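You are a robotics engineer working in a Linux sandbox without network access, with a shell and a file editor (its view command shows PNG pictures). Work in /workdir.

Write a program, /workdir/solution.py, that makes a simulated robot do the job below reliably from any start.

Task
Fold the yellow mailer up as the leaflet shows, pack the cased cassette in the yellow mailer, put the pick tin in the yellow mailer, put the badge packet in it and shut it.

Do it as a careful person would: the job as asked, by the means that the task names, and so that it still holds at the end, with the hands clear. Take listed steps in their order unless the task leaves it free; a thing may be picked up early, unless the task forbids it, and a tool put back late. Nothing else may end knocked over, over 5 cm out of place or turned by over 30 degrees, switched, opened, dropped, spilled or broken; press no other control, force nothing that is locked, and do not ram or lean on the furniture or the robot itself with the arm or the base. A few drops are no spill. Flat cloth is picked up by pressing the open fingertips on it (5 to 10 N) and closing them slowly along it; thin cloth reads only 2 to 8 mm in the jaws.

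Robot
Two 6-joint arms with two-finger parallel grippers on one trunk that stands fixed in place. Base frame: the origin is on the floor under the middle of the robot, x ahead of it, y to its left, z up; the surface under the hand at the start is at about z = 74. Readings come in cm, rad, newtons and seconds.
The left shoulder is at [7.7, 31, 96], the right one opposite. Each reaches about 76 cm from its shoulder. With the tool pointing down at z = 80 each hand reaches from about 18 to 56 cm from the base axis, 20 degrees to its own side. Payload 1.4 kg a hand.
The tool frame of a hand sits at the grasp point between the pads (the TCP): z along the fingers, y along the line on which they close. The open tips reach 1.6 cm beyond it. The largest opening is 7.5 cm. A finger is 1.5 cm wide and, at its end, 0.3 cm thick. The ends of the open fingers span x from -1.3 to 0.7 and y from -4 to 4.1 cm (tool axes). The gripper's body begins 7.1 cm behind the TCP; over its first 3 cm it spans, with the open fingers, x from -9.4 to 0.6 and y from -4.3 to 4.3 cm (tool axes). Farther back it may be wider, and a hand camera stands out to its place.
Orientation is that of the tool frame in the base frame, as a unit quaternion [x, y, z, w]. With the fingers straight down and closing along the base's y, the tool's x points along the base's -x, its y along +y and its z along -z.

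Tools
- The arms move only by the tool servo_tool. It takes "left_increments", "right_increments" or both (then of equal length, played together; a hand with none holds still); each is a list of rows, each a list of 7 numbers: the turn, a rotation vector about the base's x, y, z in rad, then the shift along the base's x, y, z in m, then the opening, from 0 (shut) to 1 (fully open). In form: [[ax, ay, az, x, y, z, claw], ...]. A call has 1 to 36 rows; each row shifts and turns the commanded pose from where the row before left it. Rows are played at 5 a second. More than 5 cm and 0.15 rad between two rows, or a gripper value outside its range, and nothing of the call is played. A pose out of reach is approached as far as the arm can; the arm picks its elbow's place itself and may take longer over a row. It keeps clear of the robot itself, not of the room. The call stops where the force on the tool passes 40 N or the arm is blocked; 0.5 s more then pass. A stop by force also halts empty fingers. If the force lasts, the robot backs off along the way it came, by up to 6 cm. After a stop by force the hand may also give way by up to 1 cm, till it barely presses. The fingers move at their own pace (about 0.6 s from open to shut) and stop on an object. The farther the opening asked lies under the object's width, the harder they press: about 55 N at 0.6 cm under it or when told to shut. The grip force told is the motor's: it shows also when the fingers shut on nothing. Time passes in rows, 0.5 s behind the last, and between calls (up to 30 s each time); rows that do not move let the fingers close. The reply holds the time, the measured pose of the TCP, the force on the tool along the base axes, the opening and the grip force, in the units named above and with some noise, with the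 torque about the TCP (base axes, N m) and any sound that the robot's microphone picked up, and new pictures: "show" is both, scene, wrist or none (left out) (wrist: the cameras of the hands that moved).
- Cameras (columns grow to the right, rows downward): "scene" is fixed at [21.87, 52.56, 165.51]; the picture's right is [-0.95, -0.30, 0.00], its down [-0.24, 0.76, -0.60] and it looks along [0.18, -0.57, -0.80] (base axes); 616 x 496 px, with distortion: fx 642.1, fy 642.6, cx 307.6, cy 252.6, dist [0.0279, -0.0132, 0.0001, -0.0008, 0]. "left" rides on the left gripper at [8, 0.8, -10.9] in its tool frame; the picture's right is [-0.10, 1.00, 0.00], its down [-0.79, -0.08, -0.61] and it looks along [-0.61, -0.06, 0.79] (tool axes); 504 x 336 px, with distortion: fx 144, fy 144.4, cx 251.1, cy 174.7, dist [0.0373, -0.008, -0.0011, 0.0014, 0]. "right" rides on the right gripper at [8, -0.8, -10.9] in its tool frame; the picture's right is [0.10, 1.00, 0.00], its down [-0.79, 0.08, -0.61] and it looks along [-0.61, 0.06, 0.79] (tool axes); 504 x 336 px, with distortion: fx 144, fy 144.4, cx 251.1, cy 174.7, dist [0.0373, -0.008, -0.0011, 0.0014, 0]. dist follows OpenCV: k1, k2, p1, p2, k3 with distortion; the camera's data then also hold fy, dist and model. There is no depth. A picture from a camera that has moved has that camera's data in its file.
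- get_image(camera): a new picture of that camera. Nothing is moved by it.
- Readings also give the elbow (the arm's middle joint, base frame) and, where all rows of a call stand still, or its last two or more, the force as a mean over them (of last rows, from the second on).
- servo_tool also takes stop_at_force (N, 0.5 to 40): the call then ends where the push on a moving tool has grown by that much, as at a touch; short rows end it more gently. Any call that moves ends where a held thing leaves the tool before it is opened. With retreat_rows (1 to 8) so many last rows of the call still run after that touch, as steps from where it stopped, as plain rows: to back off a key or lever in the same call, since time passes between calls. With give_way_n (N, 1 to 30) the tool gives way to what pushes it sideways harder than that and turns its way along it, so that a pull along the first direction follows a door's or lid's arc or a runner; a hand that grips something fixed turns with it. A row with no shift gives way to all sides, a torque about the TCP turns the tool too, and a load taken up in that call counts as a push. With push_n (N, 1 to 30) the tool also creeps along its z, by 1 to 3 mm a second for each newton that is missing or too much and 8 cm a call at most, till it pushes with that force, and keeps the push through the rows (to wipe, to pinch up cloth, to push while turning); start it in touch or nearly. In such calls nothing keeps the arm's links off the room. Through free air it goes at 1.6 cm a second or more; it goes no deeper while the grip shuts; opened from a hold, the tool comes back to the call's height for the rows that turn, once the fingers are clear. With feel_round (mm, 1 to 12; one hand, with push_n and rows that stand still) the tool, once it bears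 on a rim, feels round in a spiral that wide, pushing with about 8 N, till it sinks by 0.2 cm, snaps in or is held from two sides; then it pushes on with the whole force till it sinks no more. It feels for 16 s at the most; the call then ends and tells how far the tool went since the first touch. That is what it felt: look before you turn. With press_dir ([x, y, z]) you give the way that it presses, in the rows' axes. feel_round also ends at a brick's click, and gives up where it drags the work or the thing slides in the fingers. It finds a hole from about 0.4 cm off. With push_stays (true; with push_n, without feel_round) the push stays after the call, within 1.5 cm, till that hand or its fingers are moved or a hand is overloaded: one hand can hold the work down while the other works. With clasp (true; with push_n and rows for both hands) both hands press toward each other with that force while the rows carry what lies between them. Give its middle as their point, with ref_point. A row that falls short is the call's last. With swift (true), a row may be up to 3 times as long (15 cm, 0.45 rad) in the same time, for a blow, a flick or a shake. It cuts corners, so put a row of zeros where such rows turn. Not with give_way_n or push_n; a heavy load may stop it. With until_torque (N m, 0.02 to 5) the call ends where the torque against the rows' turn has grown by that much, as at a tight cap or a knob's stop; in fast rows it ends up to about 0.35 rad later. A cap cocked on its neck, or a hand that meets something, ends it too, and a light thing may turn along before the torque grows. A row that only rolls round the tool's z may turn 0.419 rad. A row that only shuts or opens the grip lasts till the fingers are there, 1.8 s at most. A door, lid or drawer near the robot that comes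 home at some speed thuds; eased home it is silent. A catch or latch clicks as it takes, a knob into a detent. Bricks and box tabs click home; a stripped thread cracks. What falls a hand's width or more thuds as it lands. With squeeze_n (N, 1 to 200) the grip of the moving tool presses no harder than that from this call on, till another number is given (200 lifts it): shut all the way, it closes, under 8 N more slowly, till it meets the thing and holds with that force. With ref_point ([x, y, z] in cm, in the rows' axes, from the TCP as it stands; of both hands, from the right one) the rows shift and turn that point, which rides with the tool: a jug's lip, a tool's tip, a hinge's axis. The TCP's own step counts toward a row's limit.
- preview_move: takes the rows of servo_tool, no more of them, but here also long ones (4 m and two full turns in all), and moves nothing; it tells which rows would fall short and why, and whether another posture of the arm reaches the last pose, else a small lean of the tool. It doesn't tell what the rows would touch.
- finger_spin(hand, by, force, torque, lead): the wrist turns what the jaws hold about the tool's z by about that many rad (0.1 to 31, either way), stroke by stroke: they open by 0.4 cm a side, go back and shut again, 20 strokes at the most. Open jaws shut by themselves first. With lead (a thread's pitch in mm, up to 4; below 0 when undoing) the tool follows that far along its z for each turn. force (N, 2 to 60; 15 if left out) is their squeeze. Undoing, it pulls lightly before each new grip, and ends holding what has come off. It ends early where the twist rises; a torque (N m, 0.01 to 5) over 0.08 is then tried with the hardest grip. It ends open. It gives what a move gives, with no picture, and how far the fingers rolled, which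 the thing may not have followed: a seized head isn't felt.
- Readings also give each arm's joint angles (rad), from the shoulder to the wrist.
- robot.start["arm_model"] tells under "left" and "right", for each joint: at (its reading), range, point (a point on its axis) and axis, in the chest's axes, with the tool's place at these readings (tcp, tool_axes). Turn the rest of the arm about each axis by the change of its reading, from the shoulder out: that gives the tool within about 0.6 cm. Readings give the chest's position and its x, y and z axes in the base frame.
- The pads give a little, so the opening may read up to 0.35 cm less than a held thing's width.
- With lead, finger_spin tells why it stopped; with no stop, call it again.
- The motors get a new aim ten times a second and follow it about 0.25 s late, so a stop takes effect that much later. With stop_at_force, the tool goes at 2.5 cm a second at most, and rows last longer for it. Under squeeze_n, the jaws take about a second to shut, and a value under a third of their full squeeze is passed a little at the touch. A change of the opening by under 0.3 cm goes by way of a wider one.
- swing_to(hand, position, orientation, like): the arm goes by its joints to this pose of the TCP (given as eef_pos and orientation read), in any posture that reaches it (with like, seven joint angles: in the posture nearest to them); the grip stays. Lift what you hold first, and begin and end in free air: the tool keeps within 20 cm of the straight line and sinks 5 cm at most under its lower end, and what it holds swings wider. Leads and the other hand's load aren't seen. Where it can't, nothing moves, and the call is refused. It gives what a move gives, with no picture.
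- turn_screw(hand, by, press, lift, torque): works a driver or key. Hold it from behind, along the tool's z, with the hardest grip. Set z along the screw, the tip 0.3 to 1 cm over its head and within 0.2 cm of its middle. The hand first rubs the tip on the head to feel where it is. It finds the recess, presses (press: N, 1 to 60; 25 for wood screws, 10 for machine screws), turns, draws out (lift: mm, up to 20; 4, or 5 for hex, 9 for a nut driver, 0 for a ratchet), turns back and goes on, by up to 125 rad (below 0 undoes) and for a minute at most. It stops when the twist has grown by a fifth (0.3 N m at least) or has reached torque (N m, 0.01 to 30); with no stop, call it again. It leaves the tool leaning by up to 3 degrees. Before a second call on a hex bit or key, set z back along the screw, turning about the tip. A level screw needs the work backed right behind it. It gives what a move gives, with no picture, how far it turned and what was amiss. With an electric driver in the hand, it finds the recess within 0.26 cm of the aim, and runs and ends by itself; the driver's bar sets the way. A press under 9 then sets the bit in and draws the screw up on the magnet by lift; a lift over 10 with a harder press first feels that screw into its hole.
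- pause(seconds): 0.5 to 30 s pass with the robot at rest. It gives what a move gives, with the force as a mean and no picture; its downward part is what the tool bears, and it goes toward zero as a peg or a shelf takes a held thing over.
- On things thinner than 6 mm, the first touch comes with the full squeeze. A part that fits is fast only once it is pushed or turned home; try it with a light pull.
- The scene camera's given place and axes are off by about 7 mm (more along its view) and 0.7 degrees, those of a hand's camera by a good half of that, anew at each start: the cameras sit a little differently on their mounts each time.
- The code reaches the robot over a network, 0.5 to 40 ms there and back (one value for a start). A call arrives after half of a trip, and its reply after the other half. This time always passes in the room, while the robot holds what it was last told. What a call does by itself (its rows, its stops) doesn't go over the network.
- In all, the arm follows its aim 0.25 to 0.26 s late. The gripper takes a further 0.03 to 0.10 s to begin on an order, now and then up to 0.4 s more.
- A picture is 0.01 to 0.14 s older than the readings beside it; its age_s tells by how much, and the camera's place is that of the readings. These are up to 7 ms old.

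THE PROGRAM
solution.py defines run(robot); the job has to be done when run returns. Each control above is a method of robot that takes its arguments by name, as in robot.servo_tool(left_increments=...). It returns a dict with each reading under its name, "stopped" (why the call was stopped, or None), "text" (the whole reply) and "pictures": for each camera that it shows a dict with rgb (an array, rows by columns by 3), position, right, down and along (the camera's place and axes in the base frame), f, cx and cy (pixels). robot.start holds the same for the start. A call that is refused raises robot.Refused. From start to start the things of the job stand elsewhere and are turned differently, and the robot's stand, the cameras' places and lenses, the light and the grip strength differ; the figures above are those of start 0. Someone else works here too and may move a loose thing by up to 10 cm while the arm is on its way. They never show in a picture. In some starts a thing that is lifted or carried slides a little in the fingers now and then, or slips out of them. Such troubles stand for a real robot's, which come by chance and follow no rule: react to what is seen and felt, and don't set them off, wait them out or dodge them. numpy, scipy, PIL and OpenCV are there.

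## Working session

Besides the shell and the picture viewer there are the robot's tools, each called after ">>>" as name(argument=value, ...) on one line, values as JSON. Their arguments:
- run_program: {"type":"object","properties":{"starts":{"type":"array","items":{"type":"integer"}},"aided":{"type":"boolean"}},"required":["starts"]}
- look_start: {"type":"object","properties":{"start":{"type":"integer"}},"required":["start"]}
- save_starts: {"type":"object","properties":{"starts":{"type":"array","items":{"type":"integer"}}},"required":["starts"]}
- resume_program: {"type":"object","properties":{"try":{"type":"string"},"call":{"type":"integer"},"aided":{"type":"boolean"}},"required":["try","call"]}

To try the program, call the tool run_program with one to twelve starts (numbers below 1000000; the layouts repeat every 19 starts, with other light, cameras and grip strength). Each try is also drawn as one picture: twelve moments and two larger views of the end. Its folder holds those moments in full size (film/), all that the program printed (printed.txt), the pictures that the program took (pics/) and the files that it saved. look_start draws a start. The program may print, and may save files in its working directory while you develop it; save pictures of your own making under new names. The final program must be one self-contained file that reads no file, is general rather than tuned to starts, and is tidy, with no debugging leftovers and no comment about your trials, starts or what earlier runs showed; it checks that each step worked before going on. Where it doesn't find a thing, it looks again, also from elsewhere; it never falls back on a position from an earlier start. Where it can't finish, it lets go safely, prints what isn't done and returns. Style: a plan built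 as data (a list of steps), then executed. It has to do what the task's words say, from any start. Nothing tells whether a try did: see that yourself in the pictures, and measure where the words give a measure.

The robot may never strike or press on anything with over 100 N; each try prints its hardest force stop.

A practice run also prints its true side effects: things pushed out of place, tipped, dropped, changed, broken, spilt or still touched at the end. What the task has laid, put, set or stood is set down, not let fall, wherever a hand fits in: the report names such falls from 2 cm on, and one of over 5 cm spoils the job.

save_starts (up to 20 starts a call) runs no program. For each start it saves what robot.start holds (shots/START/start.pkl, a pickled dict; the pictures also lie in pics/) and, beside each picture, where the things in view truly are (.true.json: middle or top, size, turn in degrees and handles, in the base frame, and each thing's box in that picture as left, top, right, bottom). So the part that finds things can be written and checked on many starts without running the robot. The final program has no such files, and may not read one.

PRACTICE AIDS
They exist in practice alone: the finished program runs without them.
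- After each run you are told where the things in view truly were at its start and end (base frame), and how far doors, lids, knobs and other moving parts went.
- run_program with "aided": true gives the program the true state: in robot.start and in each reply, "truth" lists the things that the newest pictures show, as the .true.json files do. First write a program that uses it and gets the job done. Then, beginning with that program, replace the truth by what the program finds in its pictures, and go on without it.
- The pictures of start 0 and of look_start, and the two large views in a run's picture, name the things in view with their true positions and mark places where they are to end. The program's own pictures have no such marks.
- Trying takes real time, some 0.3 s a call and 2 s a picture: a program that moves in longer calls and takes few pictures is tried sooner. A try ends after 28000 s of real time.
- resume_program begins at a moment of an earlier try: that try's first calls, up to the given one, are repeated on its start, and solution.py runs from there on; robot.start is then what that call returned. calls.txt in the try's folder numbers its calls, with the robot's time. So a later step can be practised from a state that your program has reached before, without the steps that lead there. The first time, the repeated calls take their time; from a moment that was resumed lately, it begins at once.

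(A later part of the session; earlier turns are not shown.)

```bash
cd /workdir && ls && wc -l dev/*.py && cat mk.sh && cat dev/b_move.py
```

```text
__pycache__
cal.pkl
cal0.py
cal1.py
cal2.pkl
cal2.py
cal3.py
cal4.py
d1.txt
d2.txt
dev
dr.sh
dry.py
ds.py
e1.py
ed.py
fit0.py
kp.py
last.sh
lg.sh
mk.sh
mont.py
o1.txt
o2.txt
off.py
pics
reach.py
rl.py
runs
shots
solution.py
st.py
start0
t1.py
t10.py
t11.py
t12.py
t13.py
t14.py
t2.py
t20.py
t21.py
t22.py
t23.py
t24.py
t25.py
t26.py
t27.py
t3.py
t30.py
t31.py
t32.py
t33.py
t4.py
t5.py
t6.py
t7.py
t8.py
t9.py
tmpl.py
util.py
v
v.png
vt.py
w.sh
   181 dev/a_kin.py
   125 dev/b_move.py
    52 dev/c_model.py
   331 dev/d_sight.py
   166 dev/e_items.py
   183 dev/f_job.py
   386 dev/g_items.py
   550 dev/h_fold.py
    94 dev/i_plan.py
    30 dev/x0.py
    21 dev/x1.py
    47 dev/x10.py
    74 dev/x11.py
    25 dev/x12.py
   109 dev/x13.py
   107 dev/x14.py
   112 dev/x15.py
   204 dev/x16.py
   210 dev/x17.py
   213 dev/x17_ok.py
    22 dev/x2.py
    21 dev/x3.py
    23 dev/x4.py
    47 dev/x5.py
    38 dev/x6.py
    26 dev/x7.py
    20 dev/x8.py
    40 dev/x9.py
     1 dev/x_cal.py
   111 dev/x_common.py
   136 dev/x_dev.py
    23 dev/x_prev.py
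     1 dev/x_state.py
  3729 total
#!/bin/bash
# mk.sh            : final program
# mk.sh dev [RUN STEP] [STOP]: with the recorder; RUN STEP resumes before that step
cd /workdir
cat dev/[a-i]_*.py > solution.py
if [ "$1" = dev ]; then
python3 - "$@" >> solution.py <<'P'
import sys,pickle,glob,base64,os
a=sys.argv[2:]
print('\nSTOP=',int(os.environ.get('STOP',99)))
if a:
    f=glob.glob(f'runs/{a[0]}*/states.pkl')[0]; s=pickle.load(open(f,'rb'))[int(a[1])]
    print('STATE=',repr(base64.b64encode(pickle.dumps(s,2)).decode())); print(f.split('/')[1],'call',s['call'],file=sys.stderr)
else: print('STATE=None')
P
cat dev/x_dev.py >> solution.py
fi
python3 -m py_compile solution.py

# ---------------------------------------------------------------- moving

class Trouble(Exception):
    """A step did not work out."""


class Hands:
    """Both arms: their commanded poses, their readings, and moves given as true poses."""

    CORNERS = np.array([*product((-9.4, 0.6), (-4.3, 4.3), (-7.1, -10)), *product((6.7, 9.3), (-2, 2), (-9.6, -12.2)),
                        *product((-7.4, -1.4), (-3, 3), [-20])])

    def __init__(self, robot):
        self.robot = robot
        self.reading = robot.start
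        chest = np.array(robot.start["chest position"])
        self.arm = {side: Kinematics(robot.start["arm_model"][side], chest) for side in SIDES}
        self.command = {side: self.read_pose(side) for side in SIDES}
        self.aim = dict(self.command)
        self.opening = {side: JAWS for side in SIDES}
        self.clicks = 0

    def read_pose(self, side):
        rotation = Rotation.from_quat(self.reading[side + "_orientation"]).as_matrix()
        return frame(self.reading[side + "_eef_pos"], rotation)

    def pose(self, side):
        return self.arm[side].actual(self.read_pose(side))

    def force(self, side):
        return np.array(self.reading[side + "_force"])

    def width(self, side):
        return self.reading[side + "_gripper_width"]

    def reaches(self, side, *poses):
        """Whether the arm gets to all these poses with the hand clear of the table and of the robot's shelf."""
        for pose in poses:
            x, y, z = carry(pose, self.CORNERS).T
            if z.min() < TABLE + 0.8 or np.any((x < 17.5) & (abs(y) < 43) & (z < 88)):
                return False
            arm = self.arm[side]
            if arm.solve(pose)[1] < 0 or arm.solve(arm.command_for(pose))[1] < 0.05:
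                return False
        return True

    def play(self, rows, **options):
        """Sends each hand's rows of (command pose, opening); returns why and in which row the arms stopped early."""
        for first in range(0, len(next(iter(rows.values()))), 36):
            increments = {}
            for side in rows:
                increments[side + "_increments"] = []
                for pose, opening in rows[side][first:first + 36]:
                    step = gap(self.command[side], pose)
                    increments[side + "_increments"].append(
                        [*map(float, np.r_[step[3:], step[:3] / 100, np.clip(opening / JAWS, 0, 1)])])
                    self.command[side], self.opening[side] = pose, opening
            self.reading = self.robot.servo_tool(**increments, **options)
            lines, stopped = self.reading["text"].splitlines(), self.reading["stopped"]
            self.clicks += sum(line.count("click") for line in lines if "heard" in line)
            if stopped:
                number = re.search(r"row (\d+)", stopped)
                row = first + (int(number[1]) - 1 if number else 0)
                self.opening.update({side: path[min(row, len(path) - 1)][1] for side, path in rows.items()})
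                self.take_up()
                return stopped, row
            short = [side for side in rows if any(f"{side} hand out of reach" in line for line in lines)]
            if short:
                self.command.update({side: self.read_pose(side) for side in short})
                return f"fell short with the {' and '.join(short)} hand", first
        return None, None

    def reset(self, side):
        """Makes the robot's commanded pose the one noted here, which a stop may have parted."""
        pose = self.command[side]
        with suppress(self.robot.Refused):
            self.reading = self.robot.swing_to(hand=side, position=pose[:3, 3].tolist(),
                                               orientation=Rotation.from_matrix(pose[:3, :3]).as_quat().tolist(),
                                               like=list(self.reading[side + "_joint angles"]))

    def take_up(self):
        """After a stop: commands both hands to stay where they are."""
        for side in SIDES:
            self.command[side] = self.read_pose(side)
            self.reset(side)

    def wait(self, seconds):
        """Lets time pass. A stop takes the pressure off both hands, so they then press again."""
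        self.reading = self.robot.pause(seconds=seconds)
        if self.reading["stopped"]:
            self.take_up()
            self.move({side: [(self.aim[side], self.opening[side])] for side in SIDES}, step=0.7)

    def move(self, paths, step=4.0, rest=0, resumes=3, **options):
        """Moves hands together along straight legs through their lists of (true pose, opening)."""
        rows, aims, legs = {side: [] for side in paths}, dict(self.aim), []
        for leg in range(max(len(path) for path in paths.values())):
            goals = {side: path[min(leg, len(path) - 1)] for side, path in paths.items()}
            starts = {side: rows[side][-1] if rows[side] else (self.command[side], self.opening[side]) for side in paths}
            ends = {side: self.arm[side].command_for(goals[side][0]) for side in paths}
            spans = [gap(starts[side][0], ends[side]) for side in paths]
            count = max(max(np.linalg.norm(s[:3]) / step, np.linalg.norm(s[3:]) / 0.13) for s in spans)
            count = max(1, int(np.ceil(count - 0.1)))
            legs += [leg] * count
            for side, (goal, opening) in goals.items():
                start, before = starts[side]
                rows[side] += [(blend(start, ends[side], share), before + share * (opening - before))
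                               for share in np.arange(1, count + 1) / count]
                aims[side] = goal
        for side in rows:
            for pose, _ in rows[side]:
                if self.arm[side].solve(pose)[1] < 0:
                    raise Trouble(f"the {side} hand cannot reach {pose[:3, 3].round()}")
        self.aim = aims
        stopped, row = self.play({side: rows[side] + rows[side][-1:] * rest for side in rows}, **options)
        if stopped:
            # Card that snaps out from between open fingers ends a call, though nothing was meant to be held.
            snapped = "left the tool" in stopped and all(self.opening[side] for side in paths if f"{side} hand" in stopped)
            if not (snapped and resumes):
                raise Trouble(f"the arms {stopped}")
            leg = legs[min(row, len(legs) - 1)]
            left = {side: paths.get(side, [])[leg:] or [(aims[side], self.opening[side])] for side in SIDES}
            self.aim = {side: self.pose(side) for side in SIDES}
            self.move(left, step, rest, resumes - 1, **options)
```

```bash
cd /workdir && cat dev/h_fold.py
```

```text
# ---------------------------------------------------------------- steps: folding up the tray

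def springs_back_to(angle):
    """Where a fold comes to rest after it has been bent this far."""
    return 0.55 * (angle - 11)


def near_place(job):
    return squared(max(35, job.room.near + 6), job.middle)


def fold_back_ear(job, side):
    """One hand holds the blank; a finger of the other works the ear's edge up, slips under it and lays it right over."""
    sign, helper, ear = SIDES[side], OTHER[side], f"{side} back ear"

    def finger(x, z, lean=62):
        return put((sign * x, 9.5, z), attitude(90, lean, 90 + sign * 90), -sign * 2.17), 3.75

    def arc(radius, angle):
        x, _, z = spot("right back ear", {"right back ear": angle}, 9 + radius, 0)
        return finger(x, z, max(52, 62 - angle / 10))

    job.move({side: [finger(17, 12, 40)], helper: [(leaning(-sign * 8, 2, 12, 25), 4)]})
    job.hold_down(helper, -sign * 3.5, 9.5, lean=10, opening=4, depth=3.8)
    job.go(side, finger(16.5, 4))
    for _ in range(4):
        job.expect(ear, job.folds[ear], 0, 60)
        job.look()
        job.go(side, finger(16, 2), finger(15.8, -0.6), step=1)
        job.go(side, finger(12.6, -0.5), step=0.5)
        if job.folds[ear] > 9:
            break
        job.go(side, *[arc(3.6 + angle / 80, angle) for angle in range(10, 61, 10)], step=0.8)
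        job.go(side, finger(16.5, 4), step=1.5)
    else:
        raise Trouble(f"the finger does not get under the {ear}")
    job.expect(ear, 90, 0, 120)
    job.go(side, *[arc(3.8, angle) for angle in (*range(10, 171, 16), 180, 190)], step=1.2)
    job.go(side, finger(6, 4, 52), finger(8, 8, 52), step=2)
    job.rise(helper, 6)
    job.move({side: [finger(16, 13, 35)], helper: [(frame((-sign * 10, -4, 7)) @ job.aim(helper), 4)]})
    job.look()


def back_ear_stands(job, side):
    return job.folds[f"{side} back ear"] > 72


def hold_flap(job):
    job.hold_down("left", -16.5, -2, lean=25, opening=JAWS)


def take_back_ear(job):
    """Pinches the right back ear, the handle for the back wall; returns the tool's pose and its lean."""
    def at(lean):
        return put(spot("right back ear", job.folds, 12.5, 10.9, CARD / 2), attitude(90, lean, 90), depth=0.9)

    job.rise("right")
    lean = job.easiest("right", range(0, 40, 5), lambda lean: [at(lean), raised(at(lean), 7)])
    job.go("right", (raised(at(lean), 7), 3), rest=1)
    job.look()
    job.go("right", (raised(at(lean), 4), 3), (at(lean), 3), step=1.5)
    job.pinch("right", 0.1, 0.6)
    if job.folds["base"] < 5:
        return at(lean), lean
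    wall = job.folds["back wall"]
    angles = np.linspace(wall - job.folds["base"], wall + 3, 5)
    job.go("right", *[(with_back_wall(job, at(lean), angle), 0) for angle in angles], step=1.5)
    job.folds["base"] = 0
    hold_flap(job)
    leave_back_ear(job)
    return take_back_ear(job)


def leave_back_ear(job):
    job.grip("right", 3, rest=1)
    job.go("right", (raised(backed(job.aim("right"), 4), 3), 3), step=2)


def with_back_wall(job, tool, angle):
    """Where a tool that holds the back wall gets to as that is turned to an angle."""
    return placement("back wall", {"back wall": angle}) @ invert(placement("back wall", job.folds)) @ tool


def forward_place(job, x, wall):
    """A place near this x from which the lid, raised with the back wall, stays short of what stands behind."""
    x = max(x + max(0, job.middle) / 2, job.room.near + 10.5)
    return squared(min(x, job.room.far(job.middle) - 32 + 0.27 * wall), job.middle)


def crease_back_wall(job, rest, forward):
    """Bends the back wall up so that it stays at an angle; takes the mailer forward unless that needs another go."""
    tool, lean = take_back_ear(job)
    job.rise("left")
    start = job.folds["back wall"]
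    top = min(11 + (rest + 6) / 0.55, start + 62 - lean)
    end = max(start, springs_back_to(top))
    place = forward_place(job, forward, end) if forward and (end > rest + 1 or start > rest - 4) else near_place(job)
    job.expect("back wall", start, 0, 70)
    # The table's friction helps the bend when the mailer is pulled, and twists the ear out of line when it is pushed.
    pulled = place[0, 3] < job.mailer.pose[0, 3]
    job.go("right", *[(job.towards(place, share * pulled) @ with_back_wall(job, tool, start + share * (top - start)), 0)
                      for share in np.linspace(0, 1, 9)[1:]], step=1.5, rest=10)
    job.go("right", *[(job.towards(place, pulled) @ with_back_wall(job, tool, angle), 0)
                      for angle in np.linspace(top, end + 5, 5)[1:]], step=1.5)
    job.go("right", (job.towards(place) @ with_back_wall(job, tool, end + 2), 0), step=1.5)
    job.mailer.pose, job.folds["back wall"] = place, end
    if end < 40:
        hold_flap(job)
    leave_back_ear(job)
    job.look(1.5)


def back_wall_stays(job, rest, forward):
    behind = forward and forward_place(job, forward, rest)[0, 3] - job.mailer.pose[0, 3] > 2.5
    return job.folds["back wall"] > rest - 4 and not behind


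def crease_front_wall(job):
    """The left hand holds the front wall down while the right tips the rest of the blank up."""
    def thumb(z, x=-7):
        return put((x, -7.6, z), attitude(0, 20, 0)), 0

    def tipped(angle):
        return about(np.array([0, -5.9, CARD / 2]), X, angle) @ tool, 0

    tool, _ = take_back_ear(job)
    job.rise("left")
    job.go("left", thumb(12, -10), thumb(8), thumb(1.5))
    job.go("left", thumb(-1.8), step=0.7)
    top = job.easiest("right", range(72, 40, -4), lambda angle: [tipped(angle)[0]])
    job.expect("front wall", 22, 0, 50)
    job.go("right", *[tipped(angle) for angle in np.linspace(0, top, 9)[1:]], step=1.5, rest=10)
    job.go("right", *[tipped(angle) for angle in np.linspace(top, 24, 6)[1:]], step=2)
    job.go("left", thumb(3), thumb(12, -12))
    job.go("right", *[tipped(angle) for angle in (16, 8, 0)], step=2, rest=2)
    job.look(1.5)
    hold_flap(job)
    leave_back_ear(job)


def front_wall_is_creased(job):
    return job.folds["front wall"] > 15


def stand_front_wall(job):
    """The left hand pinches the front wall's edge and bends it far over, so that it springs back to upright."""
    def hand(angle, tilt, opening, along=5.5, inward=CARD / 2, slant=45, outer=False, sink=0.0):
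        axes = np.c_[np.cross(Z, heading(90 - slant)), Z, heading(90 - slant)]
        rotation = placement("front wall", {"front wall": tilt})[:3, :3] @ axes
        point = spot("front wall", {"front wall": angle}, -5, -5.9 - along, inward) - sink * Z
        return put(point, rotation, -opening / 2 * outer), opening

    def under():
        start = job.folds["front wall"]
        return hand(start, max(55, start), 4, 5.8, -0.9, outer=True)[0]

    job.move({"right": [(leaning(14, 0, 14, 20), 3)], "left": [(put((-12, -10, 13), attitude(45, 20, 45)), 4)]})
    job.go("left", (backed(under(), 5), 4), step=3, rest=1)
    job.look()
    start = job.folds["front wall"]
    job.expect("front wall", start, 0, 120)
    job.go("left", (backed(under(), 4), 4), (under(), 4), step=1)
    first = max(60, start)
    job.go("left", hand(max(40, start), max(58, start), 2.5, inward=0, outer=True), hand(first, first, 0, sink=0.8),
           step=0.7, rest=2)
    job.check_hold("left", 0.1, 0.6)
    place = near_place(job)
    job.go("left", *[(job.towards(place, min(1, (angle - first) / (115 - first))) @ hand(angle, angle, 0, sink=0.2 + angle / 150)[0], 0)
                     for angle in np.linspace(first, 126, 8)[1:]], step=1.5)
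    job.mailer.pose, job.folds["front wall"] = place, 122
    job.expect("front wall", 122, 90, 140)
    job.look(1.5)
    job.hold_down("right", 4.6, 3, lean=10, opening=1.5, depth=3.6)
    job.expect("front wall", 86, 30, 120)
    job.go("left", hand(140, 120, 2.4, 6.2, 0, outer=True), hand(152, 108, 3.3, 6.4, 0, 40, True),
           hand(166, 96, 3.8, 6.4, 0, 38, True), step=1)
    job.go("left", hand(180, 94, 3.8, 6.6, 0, 38, True), step=0.7)
    job.hands.wait(15)
    off = hand(80, 90, 3.8, 6.2, -0.7, 38, True)[0]
    job.go("left", *[hand(angle, 90, 3.8, 6.2, 0, 38, True) for angle in range(165, 89, -15)], (off, 3.8),
           (backed(off, 5), 3.8), step=1.5)
    for side in SIDES:
        job.expect(f"{side} front ear", -10, -30, 20)
    job.stand_by("left")
    job.look()


def front_wall_stands(job):
    return job.folds["front wall"] > 74


def fold_front_ear(job, side):
    """One hand holds the blank; the other pinches the ear from above and turns it right round."""
    sign, ear = SIDES[side], f"{side} front ear"

    def hand(angle, turned=None, wall=None):
        folds = {**job.folds, "front wall": wall or job.folds["front wall"]}
        rotation = placement(ear, {**folds, ear: turned or angle})[:3, :3] @ np.c_[-sign * X, sign * Z, Y]
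        return put(spot(ear, {**folds, ear: angle}, sign * 12.9, -10.7, CARD / 2), rotation)

    job.hold_down(OTHER[side], -sign * 16.5, 0, opening=JAWS, depth=2.0)
    job.rise(side)
    first = max(28, job.folds[ear])
    job.go(side, (backed(hand(job.folds[ear], first), 7), 4), rest=1)
    job.look()
    start = job.folds[ear]
    job.expect(ear, 90, -20, 130)
    job.go(side, (backed(hand(start, first), 5), 4), (hand(start, first), 4), step=1.5)
    job.go(side, (hand(first), 0), step=0.7, rest=2)
    job.check_hold(side, 0.1, 0.6)
    job.go(side, *[(hand(angle), 0) for angle in np.linspace(first, 168, 13)[1:]], step=1, rest=15)
    # An ear on a wall that leans outward would prop the side wall's top up, so the wall is left leaning inward.
    job.go(side, *[(hand(angle), 0) for angle in range(150, 89, -12)], (hand(90, wall=97), 0), step=1, rest=2)
    job.grip(side, 3, rest=1)
    job.go(side, (raised(job.aim(side), 8), 3), step=2)
    job.folds["front wall"] = 86
    job.look()


def front_ear_stands(job, side):
    return 75 < job.folds[f"{side} front ear"] < 110


def hold_back_wall_up(job):
    if job.folds["base"] < 5 and job.folds["left outer wall"] < 15:
        hold_flap(job)
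    tool, _ = take_back_ear(job)
    job.rise("left", 9)
    start, place = job.folds["back wall"], near_place(job)
    job.go("right", *[(job.towards(place, share) @ with_back_wall(job, tool, start + share * (95 - start)), 0)
                      for share in np.linspace(0, 1, 7)[1:]], step=1.5, rest=5)
    job.mailer.pose = place
    job.expect("back wall", 92, 32, 104)
    job.look(2)
    if job.folds["back wall"] < 84:
        raise Trouble("the back wall did not come up")


def take_side_wall(job, side, y=2.5, z=4.0, lean=45):
    """Pinches a finished side wall; returns the tool's pose."""
    x = SIDES[side] * 8.95
    job.go(side, (leaning(x, 0.5, 12, lean), 3.2), (leaning(x, y, z, lean), 3.2), step=2)
    job.pinch(side, 0.6, 1.4)
    return leaning(x, y, z, lean)


def wall_hand(side, x, z, lean, opening):
    """A hand at a side wall with the inner face of its outer finger at a point, leant toward the box."""
    sign = SIDES[side]
    return put((sign * x, 0.5, z), turn(Y, sign * lean) @ attitude(90, 30, 90), sign * opening / 2), opening


def lift_side_wall(job, side, held):
    """The other hand rolls the box, so that a finger gets under the long flap and stands it up."""
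    sign, helper = SIDES[side], OTHER[side]

    def under(outer, bend, along):
        folds = {"right outer wall": outer, "right wall top": bend, "right inner wall": bend}
        return wall_hand(side, *spot("right inner wall", folds, 17.32 + along, 0)[::2], min(55, 38 + outer / 2.5), 0)

    rolled = about(np.array([-sign * 9.32, 0, 0]), Y, -sign * 9) @ held
    job.move({helper: [(rolled, 0)], side: [wall_hand(side, 26.5, 9, 25, 0)]}, step=2)
    job.go(side, wall_hand(side, 26, 1.3, 32, 0), wall_hand(side, 24, 1.2, 40, 0), wall_hand(side, 21.8, 1.4, 46, 0), step=1.5)
    job.move({helper: [(held, 0)], side: [under(25, 4, 3.2)]}, step=1)
    job.go(side, *[under(angle, angle / 8, 2.8) for angle in (40, 55, 70, 85)], step=1.5)
    job.folds.update({f"{side} wall top": 6, f"{side} inner wall": 5})
    job.expect(f"{side} outer wall", 84, 0, 100)
    job.look()
    if job.folds[f"{side} outer wall"] < 65:
        raise Trouble(f"the {side} wall did not come up")


def over_wall(side, angle, radius, lean, opening, ahead=0.0):
    """A hand with a finger on the long flap as that is folded over the top of a side wall by an angle."""
    x, _, z = np.array([9.32, 0, 7.46]) + turn(Y, -angle) @ [-ahead, 0, radius]
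    return wall_hand(side, x, z, lean, opening)


def catching_path(side):
    """The way of a hand onto a side wall that has been rolled before and has sprung half open."""
    return [wall_hand(side, *place, 6.4) for place in ((19, 15, 40), (14, 12, 52), (12, 9.5, 55), (7, 10, 45))]


def curling_path(side):
    return [over_wall(side, *values) for values in
            ((70, 4.1, 28, 6.4, 0.5), (95, 4.5, 14, 6.4, 0.5), (120, 5.0, 0, 5.8, 0.4), (138, 5.8, -10, 5.6, 0.3))]


def curl_side_wall(job, side, held):
    """One finger rolls the long flap inward and down while the other stays outside the wall."""
    if job.folds[f"{side} wall top"] + job.folds[f"{side} inner wall"] < 45:
        lift_side_wall(job, side, held)
        path = [over_wall(side, *values) for values in ((10, 3.4, 55, 3), (20, 3.5, 52, 5.5), (45, 3.8, 42, 6.2, 0.4))]
    else:
        first, *path = catching_path(side)
        job.go(side, first)
    job.go(side, *path, step=1.2)
    job.go(side, *curling_path(side), step=1)
    job.folds.update({f"{side} outer wall": 90, f"{side} wall top": 95, f"{side} inner wall": 42})


def seat_side_wall(job, side):
    """Squeezes the inner wall against the outer, then presses the wall down with the palm till its tabs click home."""
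    def squeezing(opening):
        x, _, z = np.array([9.5, 0, 7.6]) + turn(Y, -15) @ [-opening, 0, -4.9]
        return wall_hand(side, x, z, -15, opening)

    def astride(z, opening, back=0.0):
        return leaning(SIDES[side] * 8.9, 0.5 - back, z, 33), opening

    clicks = job.hands.clicks
    job.go(side, squeezing(4.6), squeezing(1.6), step=0.5)
    for slack in (1.0, 0.85, 1.15):
        job.grip(side, 0, rest=3)
        job.go(side, astride(3, 0), step=0.5)
        job.check_hold(side, 0.6, 1.4)
        job.grip(side, slack, rest=3)
        for depth in np.arange(1, 6.1, 0.7):
            job.go(side, astride(-depth, slack, depth / 4), step=0.5)
            if job.hands.force(side)[2] > 25:
                break
        job.go(side, astride(2.5, slack), step=1)
        if job.hands.clicks > clicks:
            break
    else:
        job.go(side, *[*catching_path(side), *curling_path(side)][::-1], step=1.2)
        raise Trouble(f"the tabs of the {side} wall do not click home")
    job.go(side, astride(3, 2.5), step=1)
    for part in ("outer wall", "wall top", "inner wall", "front ear", "back ear"):
        job.folds[f"{side} {part}"] = 90
        job.mailer.locked.add(f"{side} {part}")


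def leave_side_wall(job, side):
    """Opens the fingers and draws them out, tipped away from the other hand."""
    sign = SIDES[side]
    tipped = about(np.array([sign * 8.95, 0, 6.5]), Y, sign * 14) @ job.aim(side)
    job.grip(side, 3.2, rest=1)
    job.go(side, (tipped, 3.2), (frame((sign * 1.5, -2, 7)) @ tipped, 3.2), step=2)
    job.stand_by(side)


def roll_wall(job, side):
    """Rolls a side wall in over the ears. The first needs the back wall held up, the second is held by the first."""
    if side == "left":
        hold_back_wall_up(job)
        curl_side_wall(job, side, about(np.array([0, 5.9, CARD / 2]), X, -4) @ job.aim("right"))
    else:
        curl_side_wall(job, side, take_side_wall(job, "left", z=4.2, lean=52))
        leave_side_wall(job, "left")
        job.look()
    seat_side_wall(job, side)
    leave_side_wall(job, side)
    if side == "left":
        leave_back_ear(job)
        job.stand_by("right")
    job.expect("back wall", 85, 30, 95)
    job.look(2)


def wall_is_rolled(job, side):
    return f"{side} inner wall" in job.mailer.locked and job.folds["back wall"] > 76


def box_is_at(job, place):
    offset = gap(job.mailer.pose, place)
    return np.hypot(*offset[:2]) < 2.5 and abs(np.degrees(offset[5])) < 6


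def take_box(job):
    """Pinches the box's left wall, clear of the lid's wing."""
    job.look(1.5)
    take_side_wall(job, "left", 2.5 if job.folds["lid"] < 8 else -1.5, 3.5)


def slide_box(job, place):
    job.go("left", (job.towards(place) @ job.aim("left"), 0), step=1.5, rest=2)
    job.mailer.pose = place


def move_box(job, place):
    take_box(job)
    slide_box(job, place)
    leave_side_wall(job, "left")
    job.look(1.5)


def keep_box_at(job, place):
    job.look(1.5)
    if not box_is_at(job, place):
        move_box(job, place)


def place_box(job):
    job.middle = PACKING_PLACE[1, 3]
    move_box(job, PACKING_PLACE)
    job.packing = True


def box_is_placed(job):
    return box_is_at(job, PACKING_PLACE)


# ---------------------------------------------------------------- steps: shutting the lid

SHUTTING_PLACE = squared(41.5, -1)


def crease_tuck(job):
    """The left hand holds the box while the right pinches the tuck flap and bends it forward."""
    def hand(lid, tuck, opening, tilt=None):
        folds = {**job.folds, "lid": lid, "tuck": tuck}
        axes = np.c_[np.cross(Z, -heading(55)), Z, -heading(55)]
        rotation = placement("tuck", {**folds, "tuck": tilt or tuck})[:3, :3] @ axes
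        return put(spot("tuck", folds, 4, 28.95, CARD / 2), rotation), opening

    job.packing = False
    take_box(job)
    slide_box(job, squared(39, -3))
    job.look()
    lid, tuck = job.folds["lid"], job.folds["tuck"]
    job.expect("tuck", 46, 0, 70)
    job.go("right", (backed(hand(lid, tuck, 5, tuck + 15)[0], 5.5), 5))
    job.go("right", hand(lid, tuck, 5, tuck + 12), step=1.5)
    job.go("right", hand(3, tuck + 6, 0), rest=2)
    job.check_hold("right", 0.1, 0.6)
    job.go("right", *[hand(3 - angle / 8.4, angle, 0) for angle in np.linspace(tuck + 6, 92, 7)[1:]], step=1.5)
    job.go("right", *[hand((48 - angle) / 6, angle, 0) for angle in (80, 65, 48)], step=1.5)
    job.go("right", hand(0, 48, 4), (backed(hand(0, 48, 4)[0], 5), 4), step=2)
    job.go("right", (leaning(20, -3, 22, 30), 4))
    slide_box(job, SHUTTING_PLACE)
    leave_side_wall(job, "left")
    job.look(1.5)


def tuck_is_creased(job):
    return job.folds["tuck"] > 35


def enter_wings(job):
    """Both hands pinch the lid's wings, fold them in and start them between the walls. One then presses the lid on."""
    def hand(side, wing, lid, tilt=0):
        sign, name = SIDES[side], f"{side} lid wing"
        if side in grips:
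            return placement(name, {**job.folds, "lid": lid, name: wing}) @ grips[side]
        wing = max(wing, start[name])
        fingers = -heading(90 - sign * 48)
        axes = np.c_[np.cross(sign * Z, fingers), sign * Z, fingers]
        rotation = placement(name, {**start, "lid": lid, name: max(wing, tilt)})[:3, :3] @ axes
        return put(spot(name, {**start, "lid": lid, name: wing}, sign * 12.68, 20.2, CARD / 2), rotation)

    def both(opening, *states, back=0, **options):
        job.move({side: [(backed(hand(side, *state), back), opening) for state in states] for side in SIDES}, **options)

    def leave_wing(side):
        tool = hand(side, 90, low)
        job.go(side, (tool, 2.5), (backed(tool, 3.5), 2.5), step=1.5)
        job.go(side, (frame((SIDES[side] * 7, 0, 2)) @ backed(tool, 3.5) @ frame(rotation=turn(Y, 15)), 2.5))
        job.stand_by(side)

    def on_tuck(lid, tuck, off=0.2):
        return put(spot("tuck", {**start, "lid": lid, "tuck": tuck}, 2.5, 27.75, -off), attitude(90, 15, 90)), 0

    def note_grips():
        """Measures the wings, and where on them the hands have got hold."""
        job.expect("lid", lid, lid - 10, lid + 14)
        for side in SIDES:
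            job.expect(f"{side} lid wing", 90, 60, 112)
        job.look()
        for side in SIDES:
            name = f"{side} lid wing"
            grips[side] = invert(placement(name, job.folds)) @ job.aim(side)

    keep_box_at(job, SHUTTING_PLACE)
    start, grips = dict(job.folds), {}
    lid = start["lid"]
    both(5, (0, lid, 18), back=5, rest=1)
    job.look()
    both(5, (0, lid, 14), step=1.5)
    both(0, (8, lid), rest=2)
    for side in SIDES:
        job.check_hold(side, 0.1, 0.6)
    both(0, *[(wing, lid) for wing in (15, 30, 45, 60, 75, 86, 93)], step=1.5, rest=2)
    note_grips()
    for _ in range(2):
        if min(job.folds[f"{side} lid wing"] for side in SIDES) < 89:
            both(0, (94, lid), step=1, rest=2)
            note_grips()
    low = min(job.easiest(side, np.arange(120, 109, -2) - start["back wall"],
                          lambda angle: [backed(hand(side, 93, angle), back) for back in (0, 3.5)]) for side in SIDES)
    both(0, *[(93, angle) for angle in np.linspace(lid, low, 5)[1:]], step=0.7, rest=2)
    job.folds["lid"] = low
    leave_wing("right")
    job.go("right", (leaning(18, -4, 24, 20), 0), on_tuck(low, start["tuck"], 4))
    job.go("right", on_tuck(low, start["tuck"] + 6), step=1)
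    leave_wing("left")
    job.go("right", *[on_tuck(angle, 44 + angle / 4) for angle in np.linspace(low, 72, 9)[1:]], step=0.8, rest=5)
    job.go("right", (raised(job.aim("right"), 9), 0), step=1.5)
    job.stand_by()
    job.expect("lid", 42, 0, 70)
    job.expect("tuck", 45, 20, 80)
    for side in SIDES:
        job.expect(f"{side} lid wing", 86, 35, 95)
    job.look(1.5)


def wings_are_in(job):
    return job.folds["lid"] > 30 and all(job.folds[f"{side} lid wing"] > 72 for side in SIDES)


def shut_lid(job):
    """The left hand backs the box. The right one forks the tuck flap, steers it behind the front wall and presses."""
    def prop(x, y, z):
        return put((x, y, z), attitude(0, 54, 0)), 5.5

    bias = np.zeros(3)

    def fork(y, z, lean, opening=JAWS, finger=1, step=0.6):
        rotation = turn(X, lean) @ turn(Y, 20) @ attitude(180)
        tip = np.array([0.7, finger * opening / 2, 1.6])
        job.go("right", (frame((0, y, z) + bias - rotation @ tip, rotation), opening), step=step)
        reached = carry(invert(job.mailer.pose) @ job.hands.pose("right"), tip)
        bias[1:] = np.clip(bias + 0.7 * ((0, y, z) - reached), -2.5, 2.5)[1:]

    keep_box_at(job, SHUTTING_PLACE)
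    job.go("left", prop(-15, 9, 11), prop(-13, 11.2, 6), prop(3, 11.2, 5))
    job.go("left", prop(3, 9.2, 5), step=0.7)
    fork(-6, 21, 15, step=4)
    job.look(1.5)
    fork(-6, 15.8, 15, step=1)
    for y, z in ((-6.1, 14), (-5.5, 12.3), (-4.3, 11.2), (-4.1, 10.8)):
        fork(y, z, 18)
    for y, z, lean, opening in ((-4.1, 10.4, 22, 5.6), (-4.2, 9.4, 27, 5.3), (-4.4, 8.4, 32, 5.2)):
        fork(y, z, lean, opening)
    bias[1] = 0
    for y, z, lean, opening in ((-0.3, 10.5, 20, 6), (-0.4, 10, 5, JAWS), (-0.6, 8.5, 0, JAWS), (-0.6, 6.8, 0, JAWS)):
        fork(y, z, lean, opening, finger=-1)
    job.expect("lid", 95, 10, 100)
    job.expect("tuck", 84, 30, 100)
    job.go("right", (raised(job.aim("right"), 10), JAWS), step=1)
    job.go("left", prop(3, 11.2, 5), prop(-14, 11.2, 7))
    job.stand_by()
    job.look(1.5)


def lid_is_shut(job):
    return job.folds["lid"] + job.folds["back wall"] > 172
```

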